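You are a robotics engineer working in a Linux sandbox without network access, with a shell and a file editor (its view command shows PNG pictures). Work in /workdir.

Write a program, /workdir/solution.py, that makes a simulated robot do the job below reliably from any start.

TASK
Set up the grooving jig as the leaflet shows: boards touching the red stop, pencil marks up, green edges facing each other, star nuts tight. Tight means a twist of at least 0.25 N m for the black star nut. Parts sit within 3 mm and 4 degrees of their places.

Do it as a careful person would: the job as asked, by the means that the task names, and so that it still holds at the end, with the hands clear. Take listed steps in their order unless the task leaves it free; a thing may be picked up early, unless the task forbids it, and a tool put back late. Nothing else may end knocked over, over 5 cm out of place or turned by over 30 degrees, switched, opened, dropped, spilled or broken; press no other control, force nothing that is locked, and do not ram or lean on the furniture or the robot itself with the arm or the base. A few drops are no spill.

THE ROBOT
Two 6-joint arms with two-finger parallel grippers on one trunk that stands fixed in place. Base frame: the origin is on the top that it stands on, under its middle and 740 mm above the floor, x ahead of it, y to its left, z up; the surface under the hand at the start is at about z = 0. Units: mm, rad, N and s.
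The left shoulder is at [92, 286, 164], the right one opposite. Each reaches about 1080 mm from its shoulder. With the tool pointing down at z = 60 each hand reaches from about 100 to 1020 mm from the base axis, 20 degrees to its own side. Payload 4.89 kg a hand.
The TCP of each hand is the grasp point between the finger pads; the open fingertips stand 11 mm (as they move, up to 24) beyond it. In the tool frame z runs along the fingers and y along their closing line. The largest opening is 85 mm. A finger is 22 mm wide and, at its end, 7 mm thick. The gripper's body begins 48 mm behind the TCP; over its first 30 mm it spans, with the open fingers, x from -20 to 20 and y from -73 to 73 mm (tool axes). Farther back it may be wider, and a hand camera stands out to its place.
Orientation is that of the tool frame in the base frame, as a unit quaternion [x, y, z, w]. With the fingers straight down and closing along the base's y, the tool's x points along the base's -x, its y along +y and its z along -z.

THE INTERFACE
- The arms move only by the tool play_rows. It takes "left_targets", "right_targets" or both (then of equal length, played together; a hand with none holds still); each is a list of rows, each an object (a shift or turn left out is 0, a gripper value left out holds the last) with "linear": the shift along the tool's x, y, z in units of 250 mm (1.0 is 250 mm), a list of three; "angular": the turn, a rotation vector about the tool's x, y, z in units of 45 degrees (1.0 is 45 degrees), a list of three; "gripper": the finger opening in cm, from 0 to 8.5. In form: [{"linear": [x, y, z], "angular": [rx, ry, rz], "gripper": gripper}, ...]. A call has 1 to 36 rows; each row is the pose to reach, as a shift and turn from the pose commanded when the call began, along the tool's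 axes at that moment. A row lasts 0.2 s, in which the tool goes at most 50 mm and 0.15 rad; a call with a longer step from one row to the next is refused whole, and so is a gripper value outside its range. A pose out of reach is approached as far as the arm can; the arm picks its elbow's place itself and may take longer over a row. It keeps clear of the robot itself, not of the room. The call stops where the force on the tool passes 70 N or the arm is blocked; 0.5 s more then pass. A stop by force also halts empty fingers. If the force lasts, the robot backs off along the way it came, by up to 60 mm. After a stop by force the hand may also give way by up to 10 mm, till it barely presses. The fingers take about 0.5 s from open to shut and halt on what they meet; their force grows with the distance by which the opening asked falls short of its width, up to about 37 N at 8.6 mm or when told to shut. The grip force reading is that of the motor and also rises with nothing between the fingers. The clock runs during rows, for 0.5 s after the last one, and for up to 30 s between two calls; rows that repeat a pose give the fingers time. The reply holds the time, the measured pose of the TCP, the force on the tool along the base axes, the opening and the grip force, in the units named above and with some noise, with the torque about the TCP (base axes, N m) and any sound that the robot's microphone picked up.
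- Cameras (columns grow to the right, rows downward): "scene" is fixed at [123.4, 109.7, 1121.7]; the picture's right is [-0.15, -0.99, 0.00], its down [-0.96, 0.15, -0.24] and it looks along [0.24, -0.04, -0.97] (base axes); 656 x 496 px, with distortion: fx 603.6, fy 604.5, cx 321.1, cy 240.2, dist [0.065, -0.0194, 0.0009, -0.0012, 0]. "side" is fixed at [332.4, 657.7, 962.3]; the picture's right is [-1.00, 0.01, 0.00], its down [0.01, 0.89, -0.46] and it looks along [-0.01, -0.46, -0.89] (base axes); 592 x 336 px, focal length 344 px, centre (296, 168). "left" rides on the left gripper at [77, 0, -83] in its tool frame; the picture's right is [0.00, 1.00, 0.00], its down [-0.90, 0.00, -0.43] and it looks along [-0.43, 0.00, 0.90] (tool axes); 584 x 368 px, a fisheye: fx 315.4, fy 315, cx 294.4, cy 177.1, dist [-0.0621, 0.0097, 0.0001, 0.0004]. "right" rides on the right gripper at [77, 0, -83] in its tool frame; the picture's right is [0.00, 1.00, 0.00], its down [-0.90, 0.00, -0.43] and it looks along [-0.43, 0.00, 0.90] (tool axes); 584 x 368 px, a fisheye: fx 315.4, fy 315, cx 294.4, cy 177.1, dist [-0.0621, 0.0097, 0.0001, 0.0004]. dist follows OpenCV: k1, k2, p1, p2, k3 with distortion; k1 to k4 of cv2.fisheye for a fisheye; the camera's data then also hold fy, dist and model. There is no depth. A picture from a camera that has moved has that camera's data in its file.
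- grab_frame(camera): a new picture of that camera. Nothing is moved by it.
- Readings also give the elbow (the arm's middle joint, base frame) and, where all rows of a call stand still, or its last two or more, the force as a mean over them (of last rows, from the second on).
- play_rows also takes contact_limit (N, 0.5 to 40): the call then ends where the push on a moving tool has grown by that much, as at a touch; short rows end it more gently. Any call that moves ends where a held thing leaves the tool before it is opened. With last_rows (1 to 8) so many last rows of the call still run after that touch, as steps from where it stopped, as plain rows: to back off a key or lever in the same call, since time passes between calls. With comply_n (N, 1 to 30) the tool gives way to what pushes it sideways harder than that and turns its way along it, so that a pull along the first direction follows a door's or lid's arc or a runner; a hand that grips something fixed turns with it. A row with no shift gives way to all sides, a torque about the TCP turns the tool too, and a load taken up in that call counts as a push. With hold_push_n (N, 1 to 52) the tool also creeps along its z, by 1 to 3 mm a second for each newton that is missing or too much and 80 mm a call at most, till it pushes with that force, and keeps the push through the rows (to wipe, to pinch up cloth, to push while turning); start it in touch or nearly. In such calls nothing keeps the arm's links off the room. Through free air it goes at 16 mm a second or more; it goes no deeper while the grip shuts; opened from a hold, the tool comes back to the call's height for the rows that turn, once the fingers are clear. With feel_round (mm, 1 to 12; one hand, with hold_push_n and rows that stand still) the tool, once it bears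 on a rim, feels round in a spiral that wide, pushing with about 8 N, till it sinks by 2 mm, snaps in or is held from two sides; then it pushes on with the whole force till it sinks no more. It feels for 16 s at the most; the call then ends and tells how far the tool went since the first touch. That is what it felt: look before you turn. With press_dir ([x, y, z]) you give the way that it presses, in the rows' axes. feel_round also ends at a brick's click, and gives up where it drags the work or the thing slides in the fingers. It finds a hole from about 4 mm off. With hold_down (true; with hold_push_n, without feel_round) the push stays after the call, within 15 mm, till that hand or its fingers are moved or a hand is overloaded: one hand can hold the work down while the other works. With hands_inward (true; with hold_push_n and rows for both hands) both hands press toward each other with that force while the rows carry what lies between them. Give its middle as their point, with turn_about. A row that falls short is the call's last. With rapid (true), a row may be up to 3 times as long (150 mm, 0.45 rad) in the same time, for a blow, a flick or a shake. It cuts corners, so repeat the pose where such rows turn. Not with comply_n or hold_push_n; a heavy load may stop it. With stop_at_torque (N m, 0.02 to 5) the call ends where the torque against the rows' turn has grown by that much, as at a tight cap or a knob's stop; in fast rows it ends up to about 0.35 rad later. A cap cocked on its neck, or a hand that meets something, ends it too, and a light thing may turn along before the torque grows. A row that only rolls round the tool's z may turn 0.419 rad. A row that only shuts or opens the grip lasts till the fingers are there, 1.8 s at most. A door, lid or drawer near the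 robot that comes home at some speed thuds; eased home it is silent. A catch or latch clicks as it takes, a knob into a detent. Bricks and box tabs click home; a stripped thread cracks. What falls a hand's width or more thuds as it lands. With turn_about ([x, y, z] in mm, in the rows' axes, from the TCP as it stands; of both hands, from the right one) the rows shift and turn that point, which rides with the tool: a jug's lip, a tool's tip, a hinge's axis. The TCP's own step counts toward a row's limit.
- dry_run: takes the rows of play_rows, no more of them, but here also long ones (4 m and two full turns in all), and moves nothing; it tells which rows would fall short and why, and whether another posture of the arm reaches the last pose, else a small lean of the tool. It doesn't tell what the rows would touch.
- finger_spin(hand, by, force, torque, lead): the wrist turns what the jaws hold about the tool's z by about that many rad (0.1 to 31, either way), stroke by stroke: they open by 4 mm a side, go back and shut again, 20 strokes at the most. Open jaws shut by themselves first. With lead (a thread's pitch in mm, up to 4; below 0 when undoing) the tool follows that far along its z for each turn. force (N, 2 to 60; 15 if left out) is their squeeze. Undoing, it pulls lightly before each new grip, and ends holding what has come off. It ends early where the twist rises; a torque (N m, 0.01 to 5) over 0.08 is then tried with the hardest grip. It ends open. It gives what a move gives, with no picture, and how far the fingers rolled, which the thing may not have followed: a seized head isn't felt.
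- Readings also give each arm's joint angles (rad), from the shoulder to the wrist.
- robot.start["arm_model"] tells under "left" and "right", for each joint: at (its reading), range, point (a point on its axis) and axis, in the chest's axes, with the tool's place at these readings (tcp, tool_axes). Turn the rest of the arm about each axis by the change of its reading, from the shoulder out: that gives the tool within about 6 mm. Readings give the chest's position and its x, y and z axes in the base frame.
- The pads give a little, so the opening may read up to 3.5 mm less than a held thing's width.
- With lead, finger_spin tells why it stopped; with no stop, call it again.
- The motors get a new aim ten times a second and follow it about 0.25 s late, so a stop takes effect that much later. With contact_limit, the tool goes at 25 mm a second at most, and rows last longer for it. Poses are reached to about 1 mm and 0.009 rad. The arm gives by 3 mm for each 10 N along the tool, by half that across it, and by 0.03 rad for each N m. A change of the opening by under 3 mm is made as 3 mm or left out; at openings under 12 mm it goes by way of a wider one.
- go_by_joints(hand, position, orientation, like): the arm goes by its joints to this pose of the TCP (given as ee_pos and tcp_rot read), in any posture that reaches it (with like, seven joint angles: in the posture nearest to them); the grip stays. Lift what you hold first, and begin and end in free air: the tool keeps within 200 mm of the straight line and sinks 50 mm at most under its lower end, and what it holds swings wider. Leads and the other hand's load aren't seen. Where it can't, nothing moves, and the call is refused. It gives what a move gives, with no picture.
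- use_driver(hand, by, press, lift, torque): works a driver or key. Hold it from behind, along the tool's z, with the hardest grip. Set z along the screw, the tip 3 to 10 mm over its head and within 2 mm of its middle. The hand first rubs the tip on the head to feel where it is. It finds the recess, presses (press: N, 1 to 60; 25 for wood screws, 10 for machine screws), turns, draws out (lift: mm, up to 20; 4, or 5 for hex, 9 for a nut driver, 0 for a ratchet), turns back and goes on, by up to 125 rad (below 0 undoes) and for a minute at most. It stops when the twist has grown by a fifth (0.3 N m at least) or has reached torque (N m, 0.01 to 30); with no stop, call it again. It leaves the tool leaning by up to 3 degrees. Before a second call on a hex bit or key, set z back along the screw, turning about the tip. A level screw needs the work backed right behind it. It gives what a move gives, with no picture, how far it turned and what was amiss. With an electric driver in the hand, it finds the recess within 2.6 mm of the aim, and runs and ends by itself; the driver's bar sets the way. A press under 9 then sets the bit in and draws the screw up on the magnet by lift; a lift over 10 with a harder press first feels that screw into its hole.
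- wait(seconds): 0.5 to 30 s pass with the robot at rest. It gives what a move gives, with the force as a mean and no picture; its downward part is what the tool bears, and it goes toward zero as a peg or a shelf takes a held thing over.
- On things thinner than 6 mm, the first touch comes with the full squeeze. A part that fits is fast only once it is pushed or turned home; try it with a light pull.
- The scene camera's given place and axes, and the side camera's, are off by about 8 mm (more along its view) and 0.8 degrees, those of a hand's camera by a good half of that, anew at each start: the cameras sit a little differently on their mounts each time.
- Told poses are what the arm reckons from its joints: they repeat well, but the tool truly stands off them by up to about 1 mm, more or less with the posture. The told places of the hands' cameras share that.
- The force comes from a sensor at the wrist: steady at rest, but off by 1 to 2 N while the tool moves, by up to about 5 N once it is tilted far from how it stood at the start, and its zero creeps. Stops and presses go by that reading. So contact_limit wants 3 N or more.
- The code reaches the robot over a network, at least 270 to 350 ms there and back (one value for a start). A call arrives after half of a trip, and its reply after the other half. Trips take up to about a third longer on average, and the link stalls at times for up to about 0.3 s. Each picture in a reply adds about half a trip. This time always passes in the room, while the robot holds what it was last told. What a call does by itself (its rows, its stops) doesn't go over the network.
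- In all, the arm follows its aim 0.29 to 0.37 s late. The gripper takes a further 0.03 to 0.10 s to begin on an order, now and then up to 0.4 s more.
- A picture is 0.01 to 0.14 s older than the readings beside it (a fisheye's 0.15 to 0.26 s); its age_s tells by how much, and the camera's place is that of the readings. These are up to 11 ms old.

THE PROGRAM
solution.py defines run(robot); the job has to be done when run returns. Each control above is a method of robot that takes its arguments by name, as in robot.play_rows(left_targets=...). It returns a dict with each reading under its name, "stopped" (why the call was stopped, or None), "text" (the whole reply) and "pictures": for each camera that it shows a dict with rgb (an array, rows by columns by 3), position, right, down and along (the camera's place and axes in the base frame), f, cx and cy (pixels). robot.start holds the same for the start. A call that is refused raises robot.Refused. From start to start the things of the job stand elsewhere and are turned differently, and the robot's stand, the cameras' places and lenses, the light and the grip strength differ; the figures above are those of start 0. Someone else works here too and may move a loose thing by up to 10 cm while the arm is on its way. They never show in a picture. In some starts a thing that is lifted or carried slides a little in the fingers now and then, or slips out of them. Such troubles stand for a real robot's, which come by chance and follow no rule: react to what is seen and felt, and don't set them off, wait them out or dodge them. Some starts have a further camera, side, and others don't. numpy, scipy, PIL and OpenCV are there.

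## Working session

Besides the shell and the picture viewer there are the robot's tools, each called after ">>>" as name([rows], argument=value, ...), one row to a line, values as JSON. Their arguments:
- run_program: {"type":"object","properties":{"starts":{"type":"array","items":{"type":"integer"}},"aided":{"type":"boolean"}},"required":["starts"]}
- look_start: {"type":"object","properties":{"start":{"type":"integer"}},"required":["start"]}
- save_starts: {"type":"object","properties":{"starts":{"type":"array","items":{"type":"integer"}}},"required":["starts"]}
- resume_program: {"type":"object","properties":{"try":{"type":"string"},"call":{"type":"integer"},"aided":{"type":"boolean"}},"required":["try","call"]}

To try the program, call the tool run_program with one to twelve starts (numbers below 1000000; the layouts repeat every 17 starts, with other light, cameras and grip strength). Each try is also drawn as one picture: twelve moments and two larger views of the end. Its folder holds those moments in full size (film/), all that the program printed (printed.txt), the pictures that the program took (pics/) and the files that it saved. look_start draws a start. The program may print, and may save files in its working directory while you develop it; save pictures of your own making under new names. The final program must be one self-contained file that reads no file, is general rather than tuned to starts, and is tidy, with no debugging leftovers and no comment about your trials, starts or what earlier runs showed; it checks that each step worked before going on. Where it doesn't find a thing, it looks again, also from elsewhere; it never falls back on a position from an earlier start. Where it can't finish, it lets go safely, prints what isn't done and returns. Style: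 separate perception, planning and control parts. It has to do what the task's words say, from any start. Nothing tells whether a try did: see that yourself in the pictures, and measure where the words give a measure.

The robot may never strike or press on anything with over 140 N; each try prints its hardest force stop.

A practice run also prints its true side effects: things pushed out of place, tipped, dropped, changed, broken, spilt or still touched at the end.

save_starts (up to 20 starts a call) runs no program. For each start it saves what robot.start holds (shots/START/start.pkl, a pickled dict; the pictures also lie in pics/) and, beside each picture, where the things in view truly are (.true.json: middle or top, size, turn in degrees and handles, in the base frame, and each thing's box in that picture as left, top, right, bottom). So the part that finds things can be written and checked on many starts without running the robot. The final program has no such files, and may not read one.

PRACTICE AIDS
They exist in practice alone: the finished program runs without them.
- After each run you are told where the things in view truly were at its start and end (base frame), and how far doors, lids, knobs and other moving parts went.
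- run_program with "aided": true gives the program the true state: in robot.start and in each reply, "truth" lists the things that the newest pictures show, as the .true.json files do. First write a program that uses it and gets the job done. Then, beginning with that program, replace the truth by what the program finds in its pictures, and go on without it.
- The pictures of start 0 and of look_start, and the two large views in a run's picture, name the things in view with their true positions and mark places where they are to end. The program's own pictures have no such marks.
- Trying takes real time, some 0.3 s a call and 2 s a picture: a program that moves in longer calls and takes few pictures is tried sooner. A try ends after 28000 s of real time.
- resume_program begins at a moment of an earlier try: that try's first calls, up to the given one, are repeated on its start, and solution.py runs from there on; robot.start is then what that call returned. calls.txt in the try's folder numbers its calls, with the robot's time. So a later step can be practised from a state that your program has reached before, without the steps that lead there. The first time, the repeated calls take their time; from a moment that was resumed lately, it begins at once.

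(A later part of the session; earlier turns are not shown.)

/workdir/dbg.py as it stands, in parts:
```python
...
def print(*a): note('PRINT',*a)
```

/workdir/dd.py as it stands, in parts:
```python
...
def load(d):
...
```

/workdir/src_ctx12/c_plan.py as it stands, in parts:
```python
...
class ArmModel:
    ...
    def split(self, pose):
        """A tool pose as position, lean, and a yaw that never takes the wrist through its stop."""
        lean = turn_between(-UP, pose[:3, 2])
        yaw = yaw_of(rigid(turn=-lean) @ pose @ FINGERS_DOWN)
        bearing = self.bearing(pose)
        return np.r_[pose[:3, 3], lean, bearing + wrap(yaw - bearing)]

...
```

View /workdir/v/a.png

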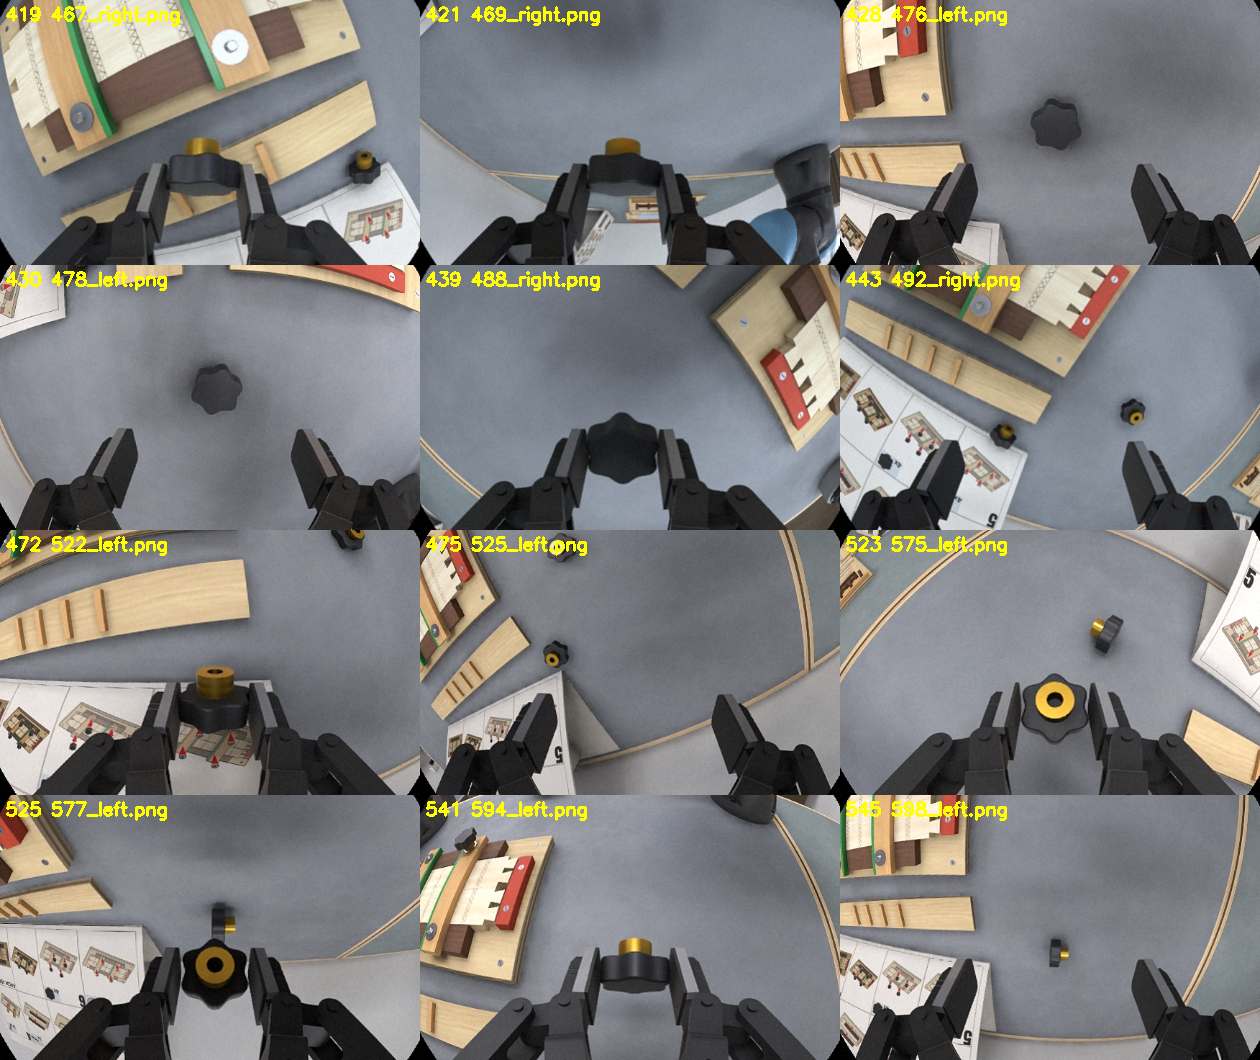

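>>> run_program(starts=[173,174,175,176,177,178,179])

```text
start 173: the program ran to its end; ended at 1797 s after 532 calls; force stops 0; side effects: none; picture: runs/039_start173/film.png
truly, at the start (base frame, mm): penciled maple board middle [300.0, 336.0, 8.0], turned -2.0 degrees; walnut fence strip middle [307.0, 573.0, 8.0], turned -125.0 degrees; green-edged guide rail middle [325.0, -220.0, 6.0], turned 90.0 degrees; penciled maple board middle [375.0, 419.0, 8.0], turned 0.0 degrees; walnut fence strip middle [327.0, -161.0, 8.0], turned -1.0 degrees; green-edged guide rail middle [113.0, -235.0, 6.0], turned 34.0 degrees; wide washer middle [503.0, 136.0, 18.0], turned -88.0 degrees; wide washer middle [504.0, 92.0, 18.0], turned -88.0 degrees; wide washer middle [506.0, 48.0, 18.0], turned -88.0 degrees; wide washer middle [507.0, 4.0, 18.0], turned -88.0 degrees; black star nut middle [476.0, 253.0, 22.0], turned 14.0 degrees; black star nut middle [457.0, -40.0, 13.0], turned 136.0 degrees; black star nut middle [388.0, -282.0, 13.0], turned -173.0 degrees; black star nut middle [515.0, -212.0, 13.0], turned -166.0 degrees; grooving jig leaflet middle [670.0, 120.0, 133.0], turned -92.0 degrees; hardware board middle [505.0, 70.0, 9.0], turned -88.0 degrees
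truly, at the end (base frame, mm): penciled maple board middle [304.0, 80.0, 26.0], turned -90.0 degrees; walnut fence strip middle [402.0, 80.0, 26.0], turned -90.0 degrees; green-edged guide rail middle [329.0, 142.0, 40.0], turned 90.0 degrees; penciled maple board middle [356.0, 80.0, 26.0], turned -90.0 degrees; walnut fence strip middle [259.0, 80.0, 26.0], turned -90.0 degrees; green-edged guide rail middle [331.0, 17.0, 40.0], turned -90.0 degrees; wide washer middle [259.0, 142.0, 47.0], turned -157.0 degrees; wide washer middle [402.0, 142.0, 47.0], turned -113.0 degrees; wide washer middle [259.0, 17.0, 47.0], turned -96.0 degrees; wide washer middle [401.0, 17.0, 47.0], turned -23.0 degrees; black star nut middle [259.0, 142.0, 60.0], turned -65.0 degrees; black star nut middle [401.0, 142.0, 60.0], turned 87.0 degrees; black star nut middle [259.0, 17.0, 60.0], turned 116.0 degrees; black star nut middle [401.0, 17.0, 60.0], turned 52.0 degrees; pointed walnut brace middle [283.0, 927.0, 15.0], turned 0.0 degrees; pointed walnut brace middle [387.0, 927.0, 15.0], turned 0.0 degrees
guide rail 2: stopped in row 6 (right hand): the held thing left the tool; the commanded pose is now the measured one
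star nut 4: stopped in row 6 (left hand): the held thing left the tool; the commanded pose is now the measured one
The jig is set up.

start 174: the program ran to its end; ended at 1575 s after 491 calls; force stops 0; side effects: none; picture: runs/039_start174/film.png
truly, at the start (base frame, mm): penciled maple board middle [262.0, 113.0, 8.0], turned 9.0 degrees; walnut fence strip middle [379.0, 354.0, 8.0], turned 1.0 degrees; green-edged guide rail middle [309.0, -453.0, 6.0], turned -74.0 degrees; penciled maple board middle [329.0, 218.0, 8.0], turned -4.0 degrees; walnut fence strip middle [352.0, -359.0, 8.0], turned -8.0 degrees; green-edged guide rail middle [308.0, -576.0, 6.0], turned 109.0 degrees; wide washer middle [524.0, -84.0, 18.0], turned -90.0 degrees; wide washer middle [524.0, -128.0, 18.0], turned -90.0 degrees; wide washer middle [525.0, -172.0, 18.0], turned -90.0 degrees; wide washer middle [525.0, -216.0, 18.0], turned -90.0 degrees; black star nut middle [542.0, 90.0, 13.0], turned -6.0 degrees; black star nut middle [527.0, -276.0, 22.0], turned -8.0 degrees; black star nut middle [468.0, 95.0, 13.0], turned -108.0 degrees; black star nut middle [526.0, -411.0, 13.0], turned -15.0 degrees; grooving jig leaflet middle [681.0, -100.0, 133.0], turned -90.0 degrees; hardware board middle [525.0, -150.0, 9.0], turned -90.0 degrees
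truly, at the end (base frame, mm): penciled maple board middle [304.0, -120.0, 26.0], turned -90.0 degrees; walnut fence strip middle [401.0, -120.0, 26.0], turned 90.0 degrees; green-edged guide rail middle [330.0, -58.0, 40.0], turned 90.0 degrees; penciled maple board middle [356.0, -120.0, 26.0], turned -90.0 degrees; walnut fence strip middle [258.0, -120.0, 26.0], turned -90.0 degrees; green-edged guide rail middle [330.0, -183.0, 40.0], turned -90.0 degrees; wide washer middle [259.0, -57.0, 47.0], turned -174.0 degrees; wide washer middle [402.0, -58.0, 47.0], turned -155.0 degrees; wide washer middle [259.0, -183.0, 47.0], turned -97.0 degrees; wide washer middle [401.0, -182.0, 47.0], turned -112.0 degrees; black star nut middle [401.0, -58.0, 60.0], turned -93.0 degrees; black star nut middle [259.0, -58.0, 60.0], turned -120.0 degrees; black star nut middle [401.0, -183.0, 60.0], turned 114.0 degrees; black star nut middle [259.0, -183.0, 60.0], turned -94.0 degrees; pointed walnut brace middle [283.0, 760.0, 15.0], turned 0.0 degrees; pointed walnut brace middle [387.0, 727.0, 15.0], turned 0.0 degrees
star nut 2: the star nut is not where it was
The jig is set up.

start 175: the program ran to its end; ended at 1665 s after 530 calls; force stops 0; side effects: none; picture: runs/039_start175/film.png
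truly, at the start (base frame, mm): penciled maple board middle [280.0, 132.0, 8.0], turned -5.0 degrees; walnut fence strip middle [416.0, 362.0, 8.0], turned 0.0 degrees; green-edged guide rail middle [351.0, -429.0, 6.0], turned 92.0 degrees; penciled maple board middle [400.0, 216.0, 8.0], turned 0.0 degrees; walnut fence strip middle [335.0, -356.0, 8.0], turned 1.0 degrees; green-edged guide rail middle [340.0, -493.0, 6.0], turned 90.0 degrees; wide washer middle [495.0, -54.0, 18.0], turned -90.0 degrees; wide washer middle [495.0, -98.0, 18.0], turned -90.0 degrees; wide washer middle [495.0, -142.0, 18.0], turned -90.0 degrees; wide washer middle [495.0, -186.0, 18.0], turned -90.0 degrees; black star nut middle [510.0, 58.0, 22.0], turned 1.0 degrees; black star nut middle [542.0, -105.0, 13.0], turned 171.0 degrees; black star nut middle [519.0, -421.0, 13.0], turned 63.0 degrees; black star nut middle [202.0, -440.0, 13.0], turned 89.0 degrees; grooving jig leaflet middle [679.0, -120.0, 133.0], turned -90.0 degrees; hardware board middle [495.0, -120.0, 9.0], turned -90.0 degrees
truly, at the end (base frame, mm): penciled maple board middle [304.0, -120.0, 26.0], turned -90.0 degrees; walnut fence strip middle [401.0, -121.0, 26.0], turned -89.0 degrees; green-edged guide rail middle [330.0, -57.0, 40.0], turned 90.0 degrees; penciled maple board middle [356.0, -120.0, 26.0], turned -90.0 degrees; walnut fence strip middle [259.0, -121.0, 26.0], turned 90.0 degrees; green-edged guide rail middle [329.0, -182.0, 40.0], turned -90.0 degrees; wide washer middle [259.0, -58.0, 47.0], turned -68.0 degrees; wide washer middle [401.0, -58.0, 47.0], turned -111.0 degrees; wide washer middle [401.0, -182.0, 47.0], turned -158.0 degrees; wide washer middle [258.0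, -183.0, 47.0], turned -23.0 degrees; black star nut middle [259.0, -57.0, 60.0], turned -87.0 degrees; black star nut middle [401.0, -57.0, 60.0], turned 63.0 degrees; black star nut middle [259.0, -182.0, 60.0], turned -5.0 degrees; black star nut middle [401.0, -183.0, 60.0], turned 176.0 degrees; lattice parts board middle [335.0, 805.0, 10.0], turned -90.0 degrees
board 2: something is in the way of the board
The jig is set up.

start 176: the program ran to its end; ended at 1759 s after 534 calls; force stops 0; side effects: none; picture: runs/039_start176/film.png
truly, at the start (base frame, mm): penciled maple board middle [375.0, 135.0, 8.0], turned 0.0 degrees; walnut fence strip middle [403.0, 376.0, 8.0], turned 16.0 degrees; green-edged guide rail middle [308.0, -416.0, 6.0], turned 89.0 degrees; penciled maple board middle [370.0, 222.0, 8.0], turned 7.0 degrees; walnut fence strip middle [322.0, -349.0, 8.0], turned 1.0 degrees; green-edged guide rail middle [243.0, -557.0, 6.0], turned -155.0 degrees; wide washer middle [495.0, -54.0, 18.0], turned -90.0 degrees; wide washer middle [495.0, -98.0, 18.0], turned -90.0 degrees; wide washer middle [495.0, -142.0, 18.0], turned -90.0 degrees; wide washer middle [495.0, -186.0, 18.0], turned -90.0 degrees; black star nut middle [495.0, 58.0, 22.0], turned -90.0 degrees; black star nut middle [460.0, -1.0, 13.0], turned -24.0 degrees; black star nut middle [548.0, -166.0, 13.0], turned -174.0 degrees; black star nut middle [448.0, -76.0, 15.0], turned 7.0 degrees; grooving jig leaflet middle [679.0, -120.0, 133.0], turned -90.0 degrees; hardware board middle [495.0, -120.0, 9.0], turned -90.0 degrees
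truly, at the end (base frame, mm): penciled maple board middle [304.0, -120.0, 26.0], turned -90.0 degrees; walnut fence strip middle [402.0, -121.0, 26.0], turned 90.0 degrees; green-edged guide rail middle [330.0, -58.0, 40.0], turned 90.0 degrees; penciled maple board middle [356.0, -120.0, 26.0], turned -90.0 degrees; walnut fence strip middle [259.0, -120.0, 26.0], turned 90.0 degrees; green-edged guide rail middle [330.0, -183.0, 40.0], turned -90.0 degrees; wide washer middle [259.0, -57.0, 47.0], turned -66.0 degrees; wide washer middle [401.0, -58.0, 47.0], turned -157.0 degrees; wide washer middle [401.0, -182.0, 47.0], turned -159.0 degrees; wide washer middle [259.0, -182.0, 47.0], turned -22.0 degrees; black star nut middle [259.0, -58.0, 60.0], turned 105.0 degrees; black star nut middle [401.0, -58.0, 60.0], turned -62.0 degrees; black star nut middle [259.0, -183.0, 60.0], turned 17.0 degrees; black star nut middle [401.0, -183.0, 60.0], turned -154.0 degrees; pointed walnut brace middle [387.0, 727.0, 15.0], turned 0.0 degrees; short lattice bar middle [335.0, 805.0, 15.0], turned 0.0 degrees
guide rail 2: stopped in row 12 (right hand): the held thing left the tool; the commanded pose is now the measured one
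The jig is set up.

start 177: the program ran to its end; ended at 1627 s after 510 calls; force stops 0; side effects: none; picture: runs/039_start177/film.png
truly, at the start (base frame, mm): penciled maple board middle [370.0, 143.0, 8.0], turned 0.0 degrees; walnut fence strip middle [316.0, 362.0, 8.0], turned 158.0 degrees; green-edged guide rail middle [328.0, -415.0, 6.0], turned 86.0 degrees; penciled maple board middle [373.0, 222.0, 8.0], turned 1.0 degrees; walnut fence strip middle [333.0, -350.0, 8.0], turned 3.0 degrees; green-edged guide rail middle [452.0, -551.0, 6.0], turned 67.0 degrees; wide washer middle [520.0, -67.0, 18.0], turned -88.0 degrees; wide washer middle [522.0, -111.0, 18.0], turned -88.0 degrees; wide washer middle [524.0, -155.0, 18.0], turned -88.0 degrees; wide washer middle [525.0, -199.0, 18.0], turned -88.0 degrees; black star nut middle [532.0, 55.0, 22.0], turned -55.0 degrees; black star nut middle [457.0, 65.0, 15.0], turned -68.0 degrees; black star nut middle [457.0, -276.0, 15.0], turned 58.0 degrees; black star nut middle [450.0, -135.0, 15.0], turned -175.0 degrees; grooving jig leaflet middle [679.0, -120.0, 133.0], turned -90.0 degrees; hardware board middle [523.0, -133.0, 9.0], turned -88.0 degrees
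truly, at the end (base frame, mm): penciled maple board middle [304.0, -120.0, 26.0], turned -90.0 degrees; walnut fence strip middle [401.0, -120.0, 26.0], turned 90.0 degrees; green-edged guide rail middle [330.0, -58.0, 40.0], turned 90.0 degrees; penciled maple board middle [356.0, -120.0, 26.0], turned -90.0 degrees; walnut fence strip middle [259.0, -121.0, 26.0], turned 90.0 degrees; green-edged guide rail middle [329.0, -182.0, 40.0], turned -90.0 degrees; wide washer middle [259.0, -58.0, 47.0], turned -108.0 degrees; wide washer middle [402.0, -58.0, 47.0], turned -23.0 degrees; wide washer middle [259.0, -183.0, 47.0], turned -157.0 degrees; wide washer middle [401.0, -182.0, 47.0], turned -112.0 degrees; black star nut middle [259.0, -58.0, 60.0], turned -153.0 degrees; black star nut middle [401.0, -183.0, 60.0], turned 177.0 degrees; black star nut middle [259.0, -183.0, 60.0], turned -121.0 degrees; black star nut middle [401.0, -58.0, 60.0], turned 29.0 degrees; pointed walnut brace middle [387.0, 727.0, 15.0], turned 0.0 degrees; short lattice bar middle [335.0, 805.0, 15.0], turned 0.0 degrees
board 1: the board is not where it was
The jig is set up.

start 178: the program ran to its end; ended at 2107 s after 673 calls; force stops 0; side effects: none; picture: runs/039_start178/film.png
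truly, at the start (base frame, mm): penciled maple board middle [272.0, 179.0, 8.0], turned 4.0 degrees; walnut fence strip middle [374.0, 404.0, 8.0], turned -26.0 degrees; green-edged guide rail middle [266.0, -370.0, 6.0], turned 88.0 degrees; penciled maple board middle [311.0, 261.0, 8.0], turned 1.0 degrees; walnut fence strip middle [134.0, -286.0, 8.0], turned 170.0 degrees; green-edged guide rail middle [281.0, -439.0, 6.0], turned 85.0 degrees; wide washer middle [434.0, -17.0, 18.0], turned -90.0 degrees; wide washer middle [434.0, -61.0, 18.0], turned -90.0 degrees; wide washer middle [435.0, -105.0, 18.0], turned -90.0 degrees; wide washer middle [435.0, -149.0, 18.0], turned -90.0 degrees; black star nut middle [404.0, 94.0, 21.0], turned 30.0 degrees; black star nut middle [369.0, -280.0, 15.0], turned -15.0 degrees; black star nut middle [474.0, -223.0, 15.0], turned 126.0 degrees; black star nut middle [427.0, -361.0, 13.0], turned -41.0 degrees; grooving jig leaflet middle [627.0, -136.0, 133.0], turned -89.0 degrees; hardware board middle [434.0, -83.0, 9.0], turned -90.0 degrees
truly, at the end (base frame, mm): penciled maple board middle [254.0, -70.0, 26.0], turned -90.0 degrees; walnut fence strip middle [209.0, -69.0, 26.0], turned -90.0 degrees; green-edged guide rail middle [280.0, -8.0, 40.0], turned 90.0 degrees; penciled maple board middle [306.0, -70.0, 26.0], turned -90.0 degrees; walnut fence strip middle [352.0, -70.0, 26.0], turned -90.0 degrees; green-edged guide rail middle [281.0, -133.0, 40.0], turned -90.0 degrees; wide washer middle [209.0, -7.0, 47.0], turned -65.0 degrees; wide washer middle [351.0, -8.0, 47.0], turned -67.0 degrees; wide washer middle [351.0, -133.0, 47.0], turned -80.0 degrees; black star nut middle [209.0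, -8.0, 60.0], turned -21.0 degrees; black star nut middle [351.0, -8.0, 60.0], turned 141.0 degrees; black star nut middle [351.0, -133.0, 60.0], turned -41.0 degrees; black star nut middle [209.0, -133.0, 60.0], turned 77.0 degrees; pointed walnut brace middle [337.0, 777.0, 15.0], turned 0.0 degrees; pointed walnut brace middle [233.0, 777.0, 15.0], turned 0.0 degrees; pointed walnut brace middle [337.0, 810.0, 15.0], turned 0.0 degrees
board 1: stopped in row 7 (right hand): the held thing left the tool; the commanded pose is now the measured one
fence strip 1: stopped in row 5 (left hand): the held thing left the tool; the commanded pose is now the measured one
fence strip 2: stopped in row 6 (right hand): the held thing left the tool; the commanded pose is now the measured one
guide rail 2: stopped in row 5 (right hand): the held thing left the tool; the commanded pose is now the measured one
washer 1: the fingers did not get hold of the washer
The jig is set up.

start 179: the program ran to its end; ended at 2095 s after 652 calls; force stops 0; side effects: none; picture: runs/039_start179/film.png
truly, at the start (base frame, mm): penciled maple board middle [260.0, 242.0, 8.0], turned -1.0 degrees; walnut fence strip middle [286.0, 492.0, 8.0], turned 5.0 degrees; green-edged guide rail middle [250.0, -351.0, 6.0], turned 95.0 degrees; penciled maple board middle [309.0, 358.0, 8.0], turned -1.0 degrees; walnut fence strip middle [158.0, -237.0, 8.0], turned -10.0 degrees; green-edged guide rail middle [321.0, -438.0, 6.0], turned 82.0 degrees; wide washer middle [395.0, 46.0, 18.0], turned -90.0 degrees; wide washer middle [395.0, 2.0, 18.0], turned -90.0 degrees; wide washer middle [395.0, -42.0, 18.0], turned -90.0 degrees; wide washer middle [395.0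, -86.0, 18.0], turned -90.0 degrees; black star nut middle [358.0, 172.0, 13.0], turned 13.0 degrees; black star nut middle [395.0, 94.0, 22.0], turned -90.0 degrees; black star nut middle [400.0, -308.0, 13.0], turned -10.0 degrees; black star nut middle [432.0, -140.0, 15.0], turned 57.0 degrees; grooving jig leaflet middle [570.0, -33.0, 133.0], turned -92.0 degrees; hardware board middle [395.0, -20.0, 9.0], turned -90.0 degrees
truly, at the end (base frame, mm): penciled maple board middle [204.0, -20.0, 26.0], turned -90.0 degrees; walnut fence strip middle [159.0, -20.0, 26.0], turned 90.0 degrees; green-edged guide rail middle [230.0, -83.0, 40.0], turned -90.0 degrees; penciled maple board middle [256.0, -20.0, 26.0], turned -90.0 degrees; walnut fence strip middle [301.0, -20.0, 26.0], turned -90.0 degrees; green-edged guide rail middle [230.0, 42.0, 40.0], turned 90.0 degrees; wide washer middle [301.0, -83.0, 47.0], turned -22.0 degrees; wide washer middle [158.0, 42.0, 47.0], turned -97.0 degrees; wide washer middle [301.0, 42.0, 47.0], turned -93.0 degrees; wide washer middle [158.0, -83.0, 47.0], turned -107.0 degrees; black star nut middle [159.0, 43.0, 60.0], turned 174.0 degrees; black star nut middle [301.0, 43.0, 60.0], turned 148.0 degrees; black star nut middle [159.0, -82.0, 60.0], turned 21.0 degrees; black star nut middle [301.0, -82.0, 60.0], turned 21.0 degrees; pointed walnut brace middle [287.0, 827.0, 15.0], turned 0.0 degrees; pointed walnut brace middle [287.0, 860.0, 15.0], turned 0.0 degrees
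star nut 3: there is no free way for the arm
star nut 3: there is no free way for the arm
star nut 3: there is no free way for the arm
star nut 3: there is no free way for the arm
The jig is set up.
```

```bash
cd /workdir && python3 - <<'E'
import cv2,numpy as np,glob,os
ims=[]
for d in sorted(glob.glob('runs/038_*')+glob.glob('runs/039_*')):
    f=sorted(glob.glob(d+'/pics/*.png'), key=lambda p:int(os.path.basename(p).split('_')[0]))[-1]
    im=cv2.imread(f)[60:368,92:492]; im=cv2.resize(im,(400,308)); cv2.putText(im,d[-3:],(5,20),0,.7,(0,255,255),2); ims.append(im)
while len(ims)%4: ims.append(ims[0]*0)
cv2.imwrite('v/a.png',np.vstack([np.hstack(ims[k:k+4]) for k in range(0,len(ims),4)]))
E
grep -n "no free way" -B32 -A8 src/e_job.py | sed -n 1,80p
```

```text
1-
2-
3-# ---------------------------------------------------------------------------- going about and looking
4-
5-class Scout:
6-    """Takes the hands about without collisions, and keeps the scene up to date from their pictures."""
7-
8-    OVERVIEWS = [((330, 470), (420, 150)), ((260, 420), (340, 90), (470, 300)), ((400, 540), (280, 260), (480, 60))]
9-    CALIBRATION_VIEWS = [((30, 0, 230), 0, -CAMERA_LEAN), ((-30, 0, 140), 0, 0), ((0, -30, 165), 1, 0),
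10-                         ((0, 20, 95), 1, 0), ((0, 30, 165), -1, 0), ((0, -20, 95), -1, 0)]
11-    HEIGHTS = {BOARD: (16, 36, 56), STRIP: (16, 36, 56), RAIL: (12, 32, 52), HARDWARE_BOARD: (9,),
12-               NUT: (18, 36, 54), WASHER: (19, 3, 35, 47)}    # at which a kind is looked for, the usual one first
13-
14-    def __init__(self, robot):
15-        self.rig, self.scene = Rig(robot), Scene()
16-        self.hands = self.rig.hands
17-        self.planner = Planner(self.scene, {side: hand.arm for side, hand in self.hands.items()})
18-        self.overviews = itertools.cycle(self.OVERVIEWS)
19-        self.oriented, self.facing, self.lost_at, self.vacant = False, 0.0, None, []
20-
21-    def go(self, hand, goal, gap=None):
22-        """Moves the hand by a free way; fingers that are to close do so on the way, or first where room is short."""
23-        grip, other_arm = hand.grip, self.rig.arm_balls([OTHER_SIDE[hand.side]])
24-        load = grip.part.kind.solids(inverse(grip.hold)) if grip else ()
25-        for width in dict.fromkeys((max(hand.gap, gap or 0), hand.gap if gap is None else gap)):
26-            way = self.planner.space(hand.side, width, grip and grip.part, load, other_arm).route(hand.aim, goal)
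27-            if way:
28-                if width < hand.gap:
29-                    hand.set_gap(width)
30-                return hand.move(*way, gap=gap)
31:        raise Setback("there is no free way for the arm")
32-
33-    def park(self, hand):
34-        if length((hand.pose - PARKED[hand.side])[:3, 3]) > 10:
35-            self.go(hand, PARKED[hand.side], FULL_GAP)
36-
37-    def travel(self, hand, goal, gap=None):
38-        self.park(self.hands[OTHER_SIDE[hand.side]])
39-        self.planner.working = hand.side
```

View /workdir/v/a.png

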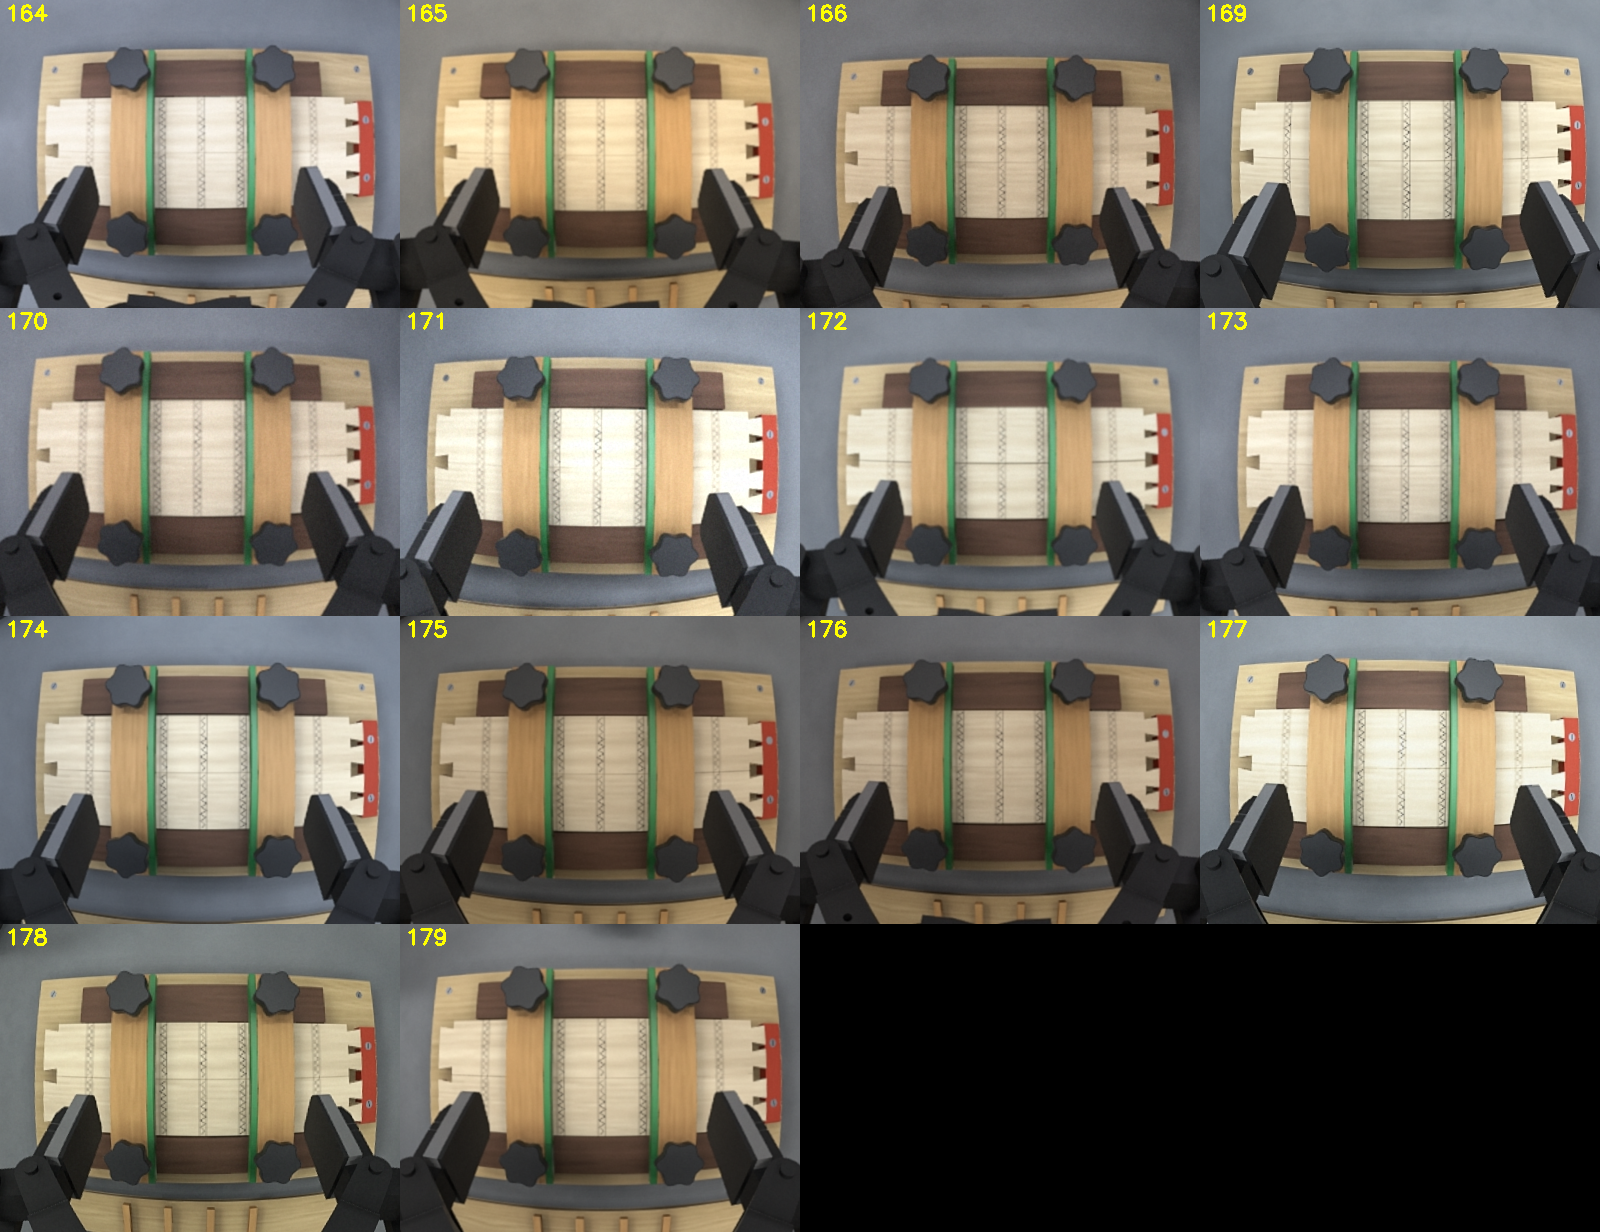

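View /workdir/runs/039_start179/film.png

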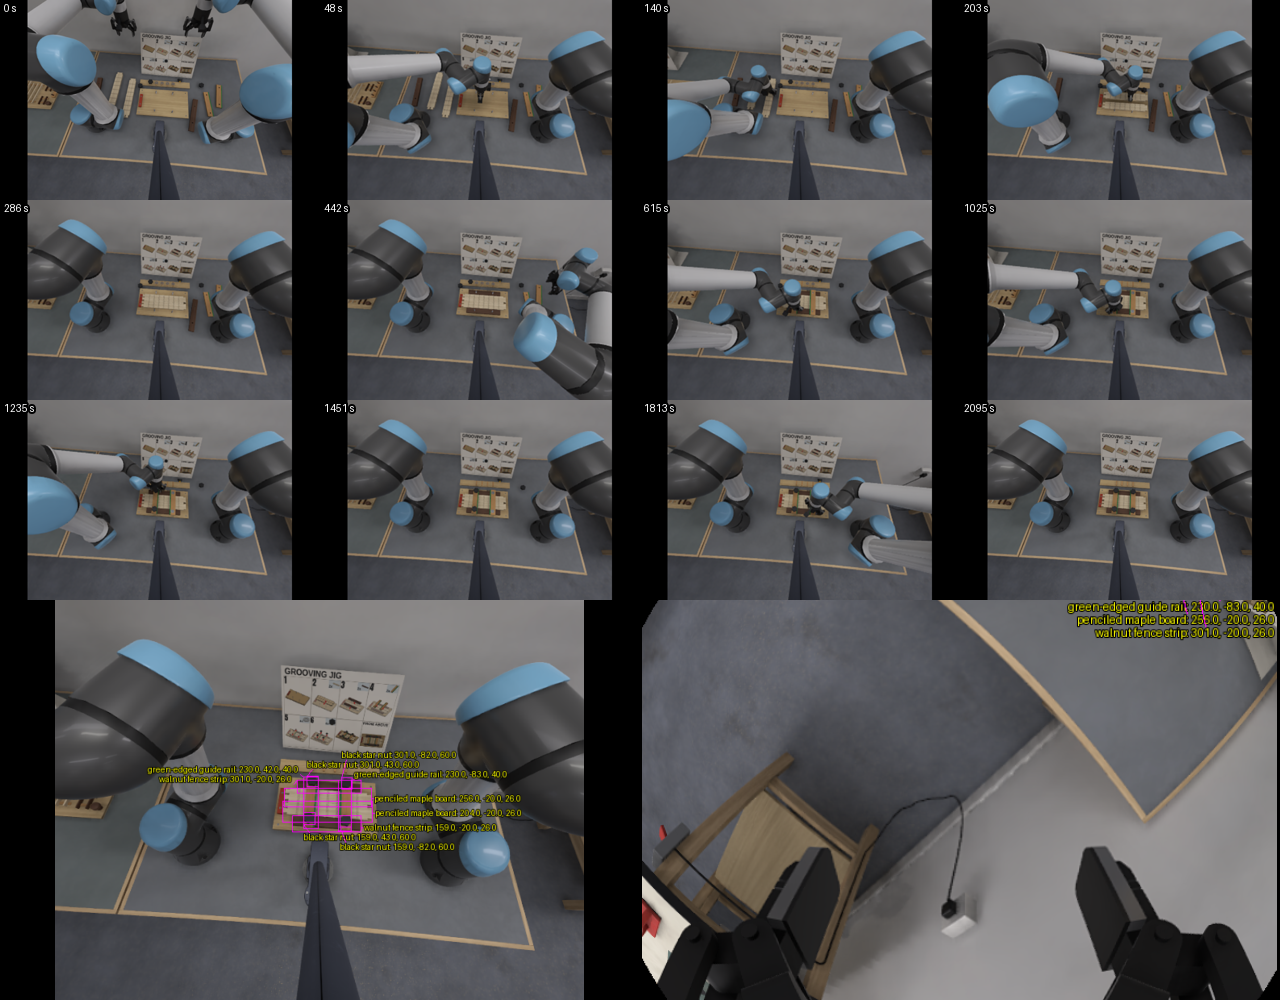

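```bash
cd /workdir && awk '$2>=1190 && $2<=1700' runs/039_start179/calls.txt | awk '{printf "%s:%s:%s ", $1,$2,substr($4,1,1)}' | fold -w 220; python3 - <<'E'
import json,glob,os,numpy as np
fs=sorted(glob.glob('/workdir/runs/039_start179/pics/*.json'), key=lambda p:int(os.path.basename(p).split('_')[0]))
calls=[l.split() for l in open('/workdir/runs/039_start179/calls.txt')]
grabs=[c for c in calls if c[3].startswith('grab')]
print()
for g,f in list(zip(grabs[::-1],fs[::-1]))[::-1]:
    if 1190<float(g[1])<1700:
        j=json.load(open(f)); print(g[0],g[1],os.path.basename(f)[:-5],np.round(j['position']),np.round(j['along'],2))
E
```

```text
440:1235.0:f 441:1257.3:f 442:1259.2:p 443:1261.5:p 444:1261.8:g 445:1264.5:p 446:1264.8:g 447:1272.9:p 448:1276.8:p 449:1277.2:g 450:1281.2:p 451:1281.6:g 452:1290.0:p 453:1290.4:g 454:1292.9:p 455:1293.3:g 456:1296.6:p
 457:1298.2:p 458:1300.5:p 459:1300.8:g 460:1302.9:p 461:1309.0:p 462:1309.3:g 463:1312.0:p 464:1315.0:p 465:1316.7:p 466:1318.9:p 467:1322.2:p 468:1322.5:g 469:1325.8:p 470:1326.1:g 471:1329.0:p 472:1329.3:g 473:1333.2:
p 474:1336.4:p 475:1336.8:g 476:1340.0:p 477:1340.4:g 478:1343.3:p 479:1343.7:g 480:1360.1:p 481:1364.0:p 482:1364.4:g 483:1367.0:p 484:1367.3:g 485:1376.7:p 486:1377.0:g 487:1379.5:p 488:1379.9:g 489:1383.1:p 490:1384.8
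:p 491:1387.0:p 492:1387.4:g 493:1389.5:p 494:1395.6:p 495:1395.9:g 496:1398.6:p 497:1401.6:p 498:1403.5:p 499:1405.7:p 500:1409.0:p 501:1409.3:g 502:1412.4:p 503:1412.8:g 504:1415.9:p 505:1416.2:g 506:1421.1:p 507:1424.
4:p 508:1424.7:g 509:1427.7:p 510:1428.1:g 511:1431.1:p 512:1431.5:g 513:1451.2:p 514:1455.1:p 515:1455.4:g 516:1459.4:p 517:1459.8:g 518:1467.3:p 519:1467.7:g 520:1470.2:p 521:1470.5:g 522:1473.8:p 523:1475.6:p 524:1477
.9:p 525:1478.3:g 526:1480.3:p 527:1485.2:p 528:1485.6:g 529:1488.2:p 530:1491.3:p 531:1493.0:p 532:1495.2:p 533:1498.1:p 534:1498.4:g 535:1501.7:p 536:1502.0:g 537:1506.3:p 538:1509.6:p 539:1510.0:g 540:1513.2:p 541:151
3.6:g 542:1529.3:p 543:1533.2:p 544:1533.5:g 545:1537.6:p 546:1538.0:g 547:1546.1:p 548:1546.4:g 549:1548.8:p 550:1549.2:g 551:1552.5:p 552:1554.2:p 553:1556.4:p 554:1556.8:g 555:1558.8:p 556:1563.6:p 557:1563.9:g 558:15
66.6:p 559:1569.7:p 560:1571.3:p 561:1573.6:p 562:1576.5:p 563:1576.8:g 564:1580.0:p 565:1580.4:g 566:1583.5:p 567:1583.9:g 568:1587.7:p 569:1591.0:p 570:1591.3:g 571:1594.6:p 572:1594.9:g 573:1597.8:p 574:1598.1:g 575:1
615.7:p 576:1619.6:p 577:1619.9:g 578:1623.9:p 579:1624.3:g 580:1627.1:p 581:1627.4:g 582:1629.8:p 583:1630.2:g 584:1633.4:p 585:1635.1:p 586:1637.4:p 587:1637.7:g 588:1641.5:p 589:1641.8:g 590:1644.2:p 591:1644.5:g 592:
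1646.6:p 593:1646.9:g 594:1649.1:p 595:1649.4:g 596:1651.5:p 597:1653.4:p 
444 1261.8 495_left [224.  43. 231.] [ 0.43 -0.   -0.9 ]
446 1264.8 497_left [300. -34. 230.] [-0.    0.43 -0.9 ]
449 1277.2 500_right [ 326. -309.  180.] [ 0.43  0.   -0.9 ]
451 1281.6 502_right [ 402. -386.  179.] [-0.    0.43 -0.9 ]
453 1290.4 504_right [ 449. -250.  194.] [-0.28 -0.33 -0.9 ]
455 1293.3 506_right [ 449. -249.  147.] [-0.28 -0.33 -0.9 ]
459 1300.8 511_right [ 449. -249.  195.] [-0.28 -0.33 -0.9 ]
462 1309.3 514_right [ 323. -376.  190.] [ 0.33  0.32 -0.89]
468 1322.5 520_right [ 229. -420.  479.] [-0.01 -0.   -1.  ]
470 1326.1 522_right [306. -90. 479.] [-0.  0. -1.]
472 1329.3 524_right [ 436. -301.  479.] [ 0. -0. -1.]
475 1336.8 527_left [226. 420. 479.] [-0.  0. -1.]
477 1340.4 529_left [307.  90. 479.] [-0. -0. -1.]
479 1343.7 531_left [437. 300. 479.] [-0. -0. -1.]
482 1364.4 534_right [ 315. -360.  180.] [ 0.36  0.22 -0.9 ]
484 1367.3 536_right [ 422. -385.  180.] [-0.23  0.36 -0.9 ]
486 1377.0 539_right [ 436. -266.  194.] [-0.31 -0.3  -0.9 ]
488 1379.9 541_right [ 436. -267.  146.] [-0.31 -0.3  -0.9 ]
492 1387.4 545_right [ 436. -267.  194.] [-0.31 -0.3  -0.9 ]
495 1395.9 548_right [ 326. -375.  192.] [ 0.31  0.31 -0.9 ]
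501 1409.3 554_right [ 367. -539.  479.] [-0. -0. -1.]
503 1412.8 556_right [ 247. -260.  478.] [-0. -0. -1.]
505 1416.2 558_right [447. -61. 479.] [-0. -0. -1.]
508 1424.7 561_left [366. 539. 478.] [ 0.  0. -1.]
510 1428.1 563_left [245. 259. 478.] [ 0.  0. -1.]
512 1431.5 565_left [446.  60. 479.] [-0.01 -0.   -1.  ]
515 1455.4 569_right [ 312. -284.  182.] [ 0.38 -0.2  -0.9 ]
517 1459.8 571_right [ 346. -388.  182.] [ 0.19  0.39 -0.9 ]
519 1467.7 573_right [ 434. -264.  193.] [-0.3  -0.31 -0.9 ]
521 1470.5 575_right [ 433. -264.  146.] [-0.3  -0.31 -0.9 ]
525 1478.3 579_right [ 433. -264.  194.] [-0.3  -0.31 -0.9 ]
528 1485.6 582_right [ 302. -321.  191.] [ 0.44  0.   -0.9 ]
534 1498.4 588_right [ 298. -470.  479.] [-0.01  0.   -1.  ]
536 1502.0 590_right [ 390. -151.  479.] [-0.01  0.   -1.  ]
539 1510.0 593_left [296. 469. 479.] [-0. -0. -1.]
541 1513.6 595_left [386. 150. 479.] [-0. -0. -1.]
544 1533.5 599_right [ 305. -328.  178.] [ 0.43  0.03 -0.9 ]
546 1538.0 601_right [ 387. -398.  181.] [-0.03  0.43 -0.9 ]
548 1546.4 603_right [ 420. -254.  194.] [-0.22 -0.37 -0.9 ]
550 1549.2 605_right [ 420. -254.  146.] [-0.22 -0.37 -0.9 ]
554 1556.8 609_right [ 420. -254.  194.] [-0.21 -0.38 -0.9 ]
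557 1563.9 612_right [ 302. -320.  192.] [ 0.44  0.   -0.9 ]
563 1576.8 618_right [ 228. -422.  479.] [-0.  0. -1.]
565 1580.4 620_right [306. -90. 479.] [-0.  0. -1.]
567 1583.9 622_right [ 438. -300.  479.] [-0. -0. -1.]
570 1591.3 625_left [226. 420. 478.] [ 0. -0. -1.]
572 1594.9 627_left [306.  89. 479.] [ 0.  0. -1.]
574 1598.1 629_left [436. 300. 478.] [ 0.  0. -1.]
577 1619.9 633_right [ 319. -365.  178.] [ 0.35  0.25 -0.9 ]
579 1624.3 635_right [ 426. -381.  180.] [-0.26  0.34 -0.9 ]
581 1627.4 637_right [ 419. -386.  194.] [-0.21  0.37 -0.9 ]
583 1630.2 639_right [ 419. -386.  147.] [-0.21  0.37 -0.9 ]
587 1637.7 643_right [ 420. -386.  194.] [-0.22  0.37 -0.9 ]
589 1641.8 645_right [ 121. -151.  195.] [ 0.21  0.38 -0.9 ]
591 1644.5 647_right [ 120. -149.  178.] [ 0.22  0.37 -0.9 ]
593 1646.9 649_right [ 120. -149.  178.] [ 0.22  0.37 -0.9 ]
595 1649.4 651_right [ 121. -150.  178.] [ 0.21  0.38 -0.9 ]
```

```bash
cd /workdir && grep -n "def \|^class " src/c_plan.py && sed -n 37,148p src/e_job.py
```

```text
7:class ArmModel:
13:    def __init__(self, model, chest):
17:        def in_plane(link):
29:    def bearing(self, poses):
35:    def solve(self, poses):
64:    def balls(self, poses):
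80:    def split(self, pose):
88:    def join(state):
91:    def rows_through(self, poses, shift, turn):
104:class Boxes:
107:    def __init__(self, groups):
113:    def gap_to_balls(self, balls):
118:    def gap_to_boxes(self, poses, others):
128:    def gap_to(self, others):
133:class Part:
139:    def middle(self):
142:    def is_sight_of(self, other):
150:class Slot:
159:def leaflet_slots():
170:class Scene:
185:    def __init__(self):
190:    def placed(self):
193:    def loose(self, kind):
196:    def slots_of(self, kind):
199:    def missing(self, kind):
204:    def add(self, kind, poses):
211:    def occupy(self, slot, part):
214:    def vacate(self, part):
220:    def name_of(self, slot):
223:    def misfit(self, part, slot):
229:    def expected(self, slot):
236:    def fits(self, part, slot):
247:    def adopt(self, part):
255:    def note_push(self, slot, start):
262:    def things(self, without=None):
272:    def on_leaflet(self, point):
277:    def within_jig(self, point):
282:    def on_ridge(self, part):
287:    def on_bench(self, points, margin):
291:    def obstacles(self, side, without=None):
295:class Space:
301:    def __init__(self, arm, obstacles, other_arm, gap, load=()):
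305:    def clearance(self, poses):
317:    def along(self, poses):
320:    def route(self, start, goal):
327:        def free(*poses):
330:        def ways():
346:    def stops_between(self, start, goal):
369:def lift_for(kind):
375:class Grip:
382:    def tool_at(self, part_pose):
386:def is_pinch(kind, hold):
390:def hold_with_tips_at(kind, tips):
394:def flat_holds(kind, plain):
403:def straight_holds(kind):
409:def level_diameters(part):
417:def rim_holds(part):
429:def pinch_holds(part):
437:def fitting_holds(part):
446:def moving_holds(part):
453:def resting_poses(grip):
465:class Planner:
471:    def __init__(self, scene, arms):
476:    def space(self, side, gap, without=None, load=(), other_arm=None):
480:    def sides_for(self, point):
482:        def awkwardness(side):
487:    def viewpoints(self, point, height, count, facing=0.0):
500:    def reachable(self, space, poses, lift):
508:    def reaches(self, side, pose, gap, part=None, lift=72):
511:    def laden_space(self, grip):
515:    def headroom(self, grip, pose):
521:    def near_foot(self, kind, pose):
525:    def sidestep(self, grip):
537:    def has_failed(self, tool):
541:    def grips(self, part, holds):
556:    def landings(self, grip, places):
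563:    def transfer(self, part, places):
575:    def handiest(self, parts, places):
580:    def squaring_pushes(self, slack):
597:    def fingertips_at(self, spot, gap, may_lean):
607:    def can_spin(self, side, tool, part):
613:    def free_places(self, part, poses):
628:    def resting_place(self, grip):
635:    def neighbours(self, part):
642:    def regrip(self, part, places=()):
655:    def slides(self, part):
670:    def drag(self, part):
684:def lying_at(part, pose):
    def travel(self, hand, goal, gap=None):
        self.park(self.hands[OTHER_SIDE[hand.side]])
        self.planner.working = hand.side
        self.go(hand, goal, gap)

    def views(self, side, poses):
        """Pictures from those of the poses that this arm can get to."""
        pictures, space = [], self.planner.space(side, FULL_GAP)
        for pose in poses:
            if space.clearance([pose])[0] > 10:
                self.travel(self.hands[side], pose, FULL_GAP)
                pictures.append(self.hands[side].look())
        return pictures

    def look_at(self, point, height, count):
        return self.views(*self.planner.viewpoints(point, height, count, self.facing))

    def overview(self):
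        """Pictures of the whole table, from other places than the last time."""
        spots, pictures = next(self.overviews), []
        for side in (self.planner.working, OTHER_SIDE[self.planner.working]):
            sign = 1 if side == "left" else -1
            own = self.views(side, [tool_pose((x, sign * y, 370), 0, -CAMERA_LEAN) for x, y in spots])
            if not self.hands[side].lens.calibrated:
                learn_table_tint(own)
            pictures += own
        return pictures

    def get_bearings(self):
        """Finds the jig and the leaflet, calibrates both cameras on the jig, and finds the loose parts."""
        for hand in self.hands.values():
            if hand.pose[2, 3] < 360:
                hand.move(shifted(hand.aim, (-60, 0, 50)))
        for hand in self.hands.values():
            self.park(hand)
        pictures = self.overview()
        jig = find_jig(pictures)
        leaflet = None if jig is None else find_leaflet(pictures, jig)
        if leaflet is None:
            raise Setback("the jig and its leaflet are not to be seen")
        self.scene.jig, self.scene.leaflet, fits = jig, leaflet, []
        poses = [tool_pose(jig[:3, 3] * (1, 1, 0) + offset, turn * np.pi / 2, pitch)
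                 for offset, turn, pitch in self.CALIBRATION_VIEWS]
        for side in (self.planner.working, OTHER_SIDE[self.planner.working]):
            close = self.views(side, poses)
            fit, share = calibrate(close, jig) if len(close) > 2 else (jig, 0.0)
            if share < 0.5:
                raise Setback("the jig does not show clearly")
            fits.append(fit)
            pictures += close
        self.scene.jig = level(*np.mean([fit[:3, 3] for fit in fits], 0), yaw_of(sum(fits)))
        self.take_stock(pictures)
        self.oriented = True

    def note_parts(self, kind, pictures, heights, region):
        for height in heights:
            if self.scene.missing(kind) > 0:
                poses = find_parts(kind, pictures, 10 if kind.discs else 4, height, **region)
                poses = [pose for pose in poses if all(length((pose - gone)[:3, 3]) > 6 for gone in self.vacant)]
                self.scene.add(kind, poses)

    def take_stock(self, pictures):
        """Notes the loose parts anew; one that doesn't show now keeps its last place, till a close look tells."""
        before = {kind: [part.pose for part in self.scene.loose(kind)] for kind in self.HEIGHTS}
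        self.scene.parts = self.scene.placed
        bench = {"centre": (340, self.scene.jig[1, 3]), "half": (400, BENCH_HALF + 35)}
        for kind, heights in self.HEIGHTS.items():
            self.note_parts(kind, pictures, heights[:1], bench)
            self.scene.add(kind, before[kind])
            self.note_parts(kind, pictures, heights[1:], bench)

    def look_round(self):
        """Takes stock from other sides than before, closely where a part was lost."""
        self.facing = wrap(self.facing + 0.55, np.pi / 2)
        close = [] if self.lost_at is None else self.look_at(self.lost_at * (1, 1, 0), 210, 3)
        self.take_stock(close + self.overview())

    def search(self, kind):
        """Looks over the table bit by bit, outward from where a part was last lost."""
        trays = self.scene.loose(HARDWARE_BOARD) if kind.discs else []
        start = self.lost_at if self.lost_at is not None else trays[0].middle if trays else self.scene.jig[:3, 3]
        spots = np.mgrid[140:561:140, -550:551:220, 0:1].reshape(3, -1).T + self.scene.jig[:3, 3] * (0, 1, 0)
        for spot in sorted(spots, key=lambda spot: length(spot - start)):
            region = {"centre": spot[:2], "half": (200, 200)}
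            self.note_parts(kind, self.look_at(spot, 150, 2), self.HEIGHTS[kind], region)
            if self.scene.loose(kind):
                return
        self.vacant = []
        raise Setback(f"no {kind.name} is to be found")

    def lose(self, part):
        """Forgets where the part is; returns the setback to raise."""
        self.scene.parts.remove(part)
        self.scene.vacate(part)
        self.lost_at = part.middle
        return Setback(f"the {part.kind.name} is not where it was")

    def examine(self, part):
        pictures = self.look_at(part.middle, 80 if part.kind.discs else 140, 2)
        pose = measure_lying(part.kind, pictures, part.pose) if pictures else None
        if pose is None or any(Part(part.kind, pose).is_sight_of(other) for other in self.scene.placed):
            self.vacant.append(part.pose)
            raise self.lose(part)
        part.pose = pose

    def jig_in(self, picture, held=None):
        """The jig's pose as this picture shows it."""
        return fit_jig(picture, self.scene.jig, self.scene.placed + ([held] if held else []))

    def inspect(self, slots):
        """Measures the flat parts in these slots from above; returns the picture and those parts that don't show."""
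        jig, middle = self.scene.jig, self.scene.jig[:3, 3] * (1, 1, 0)
```

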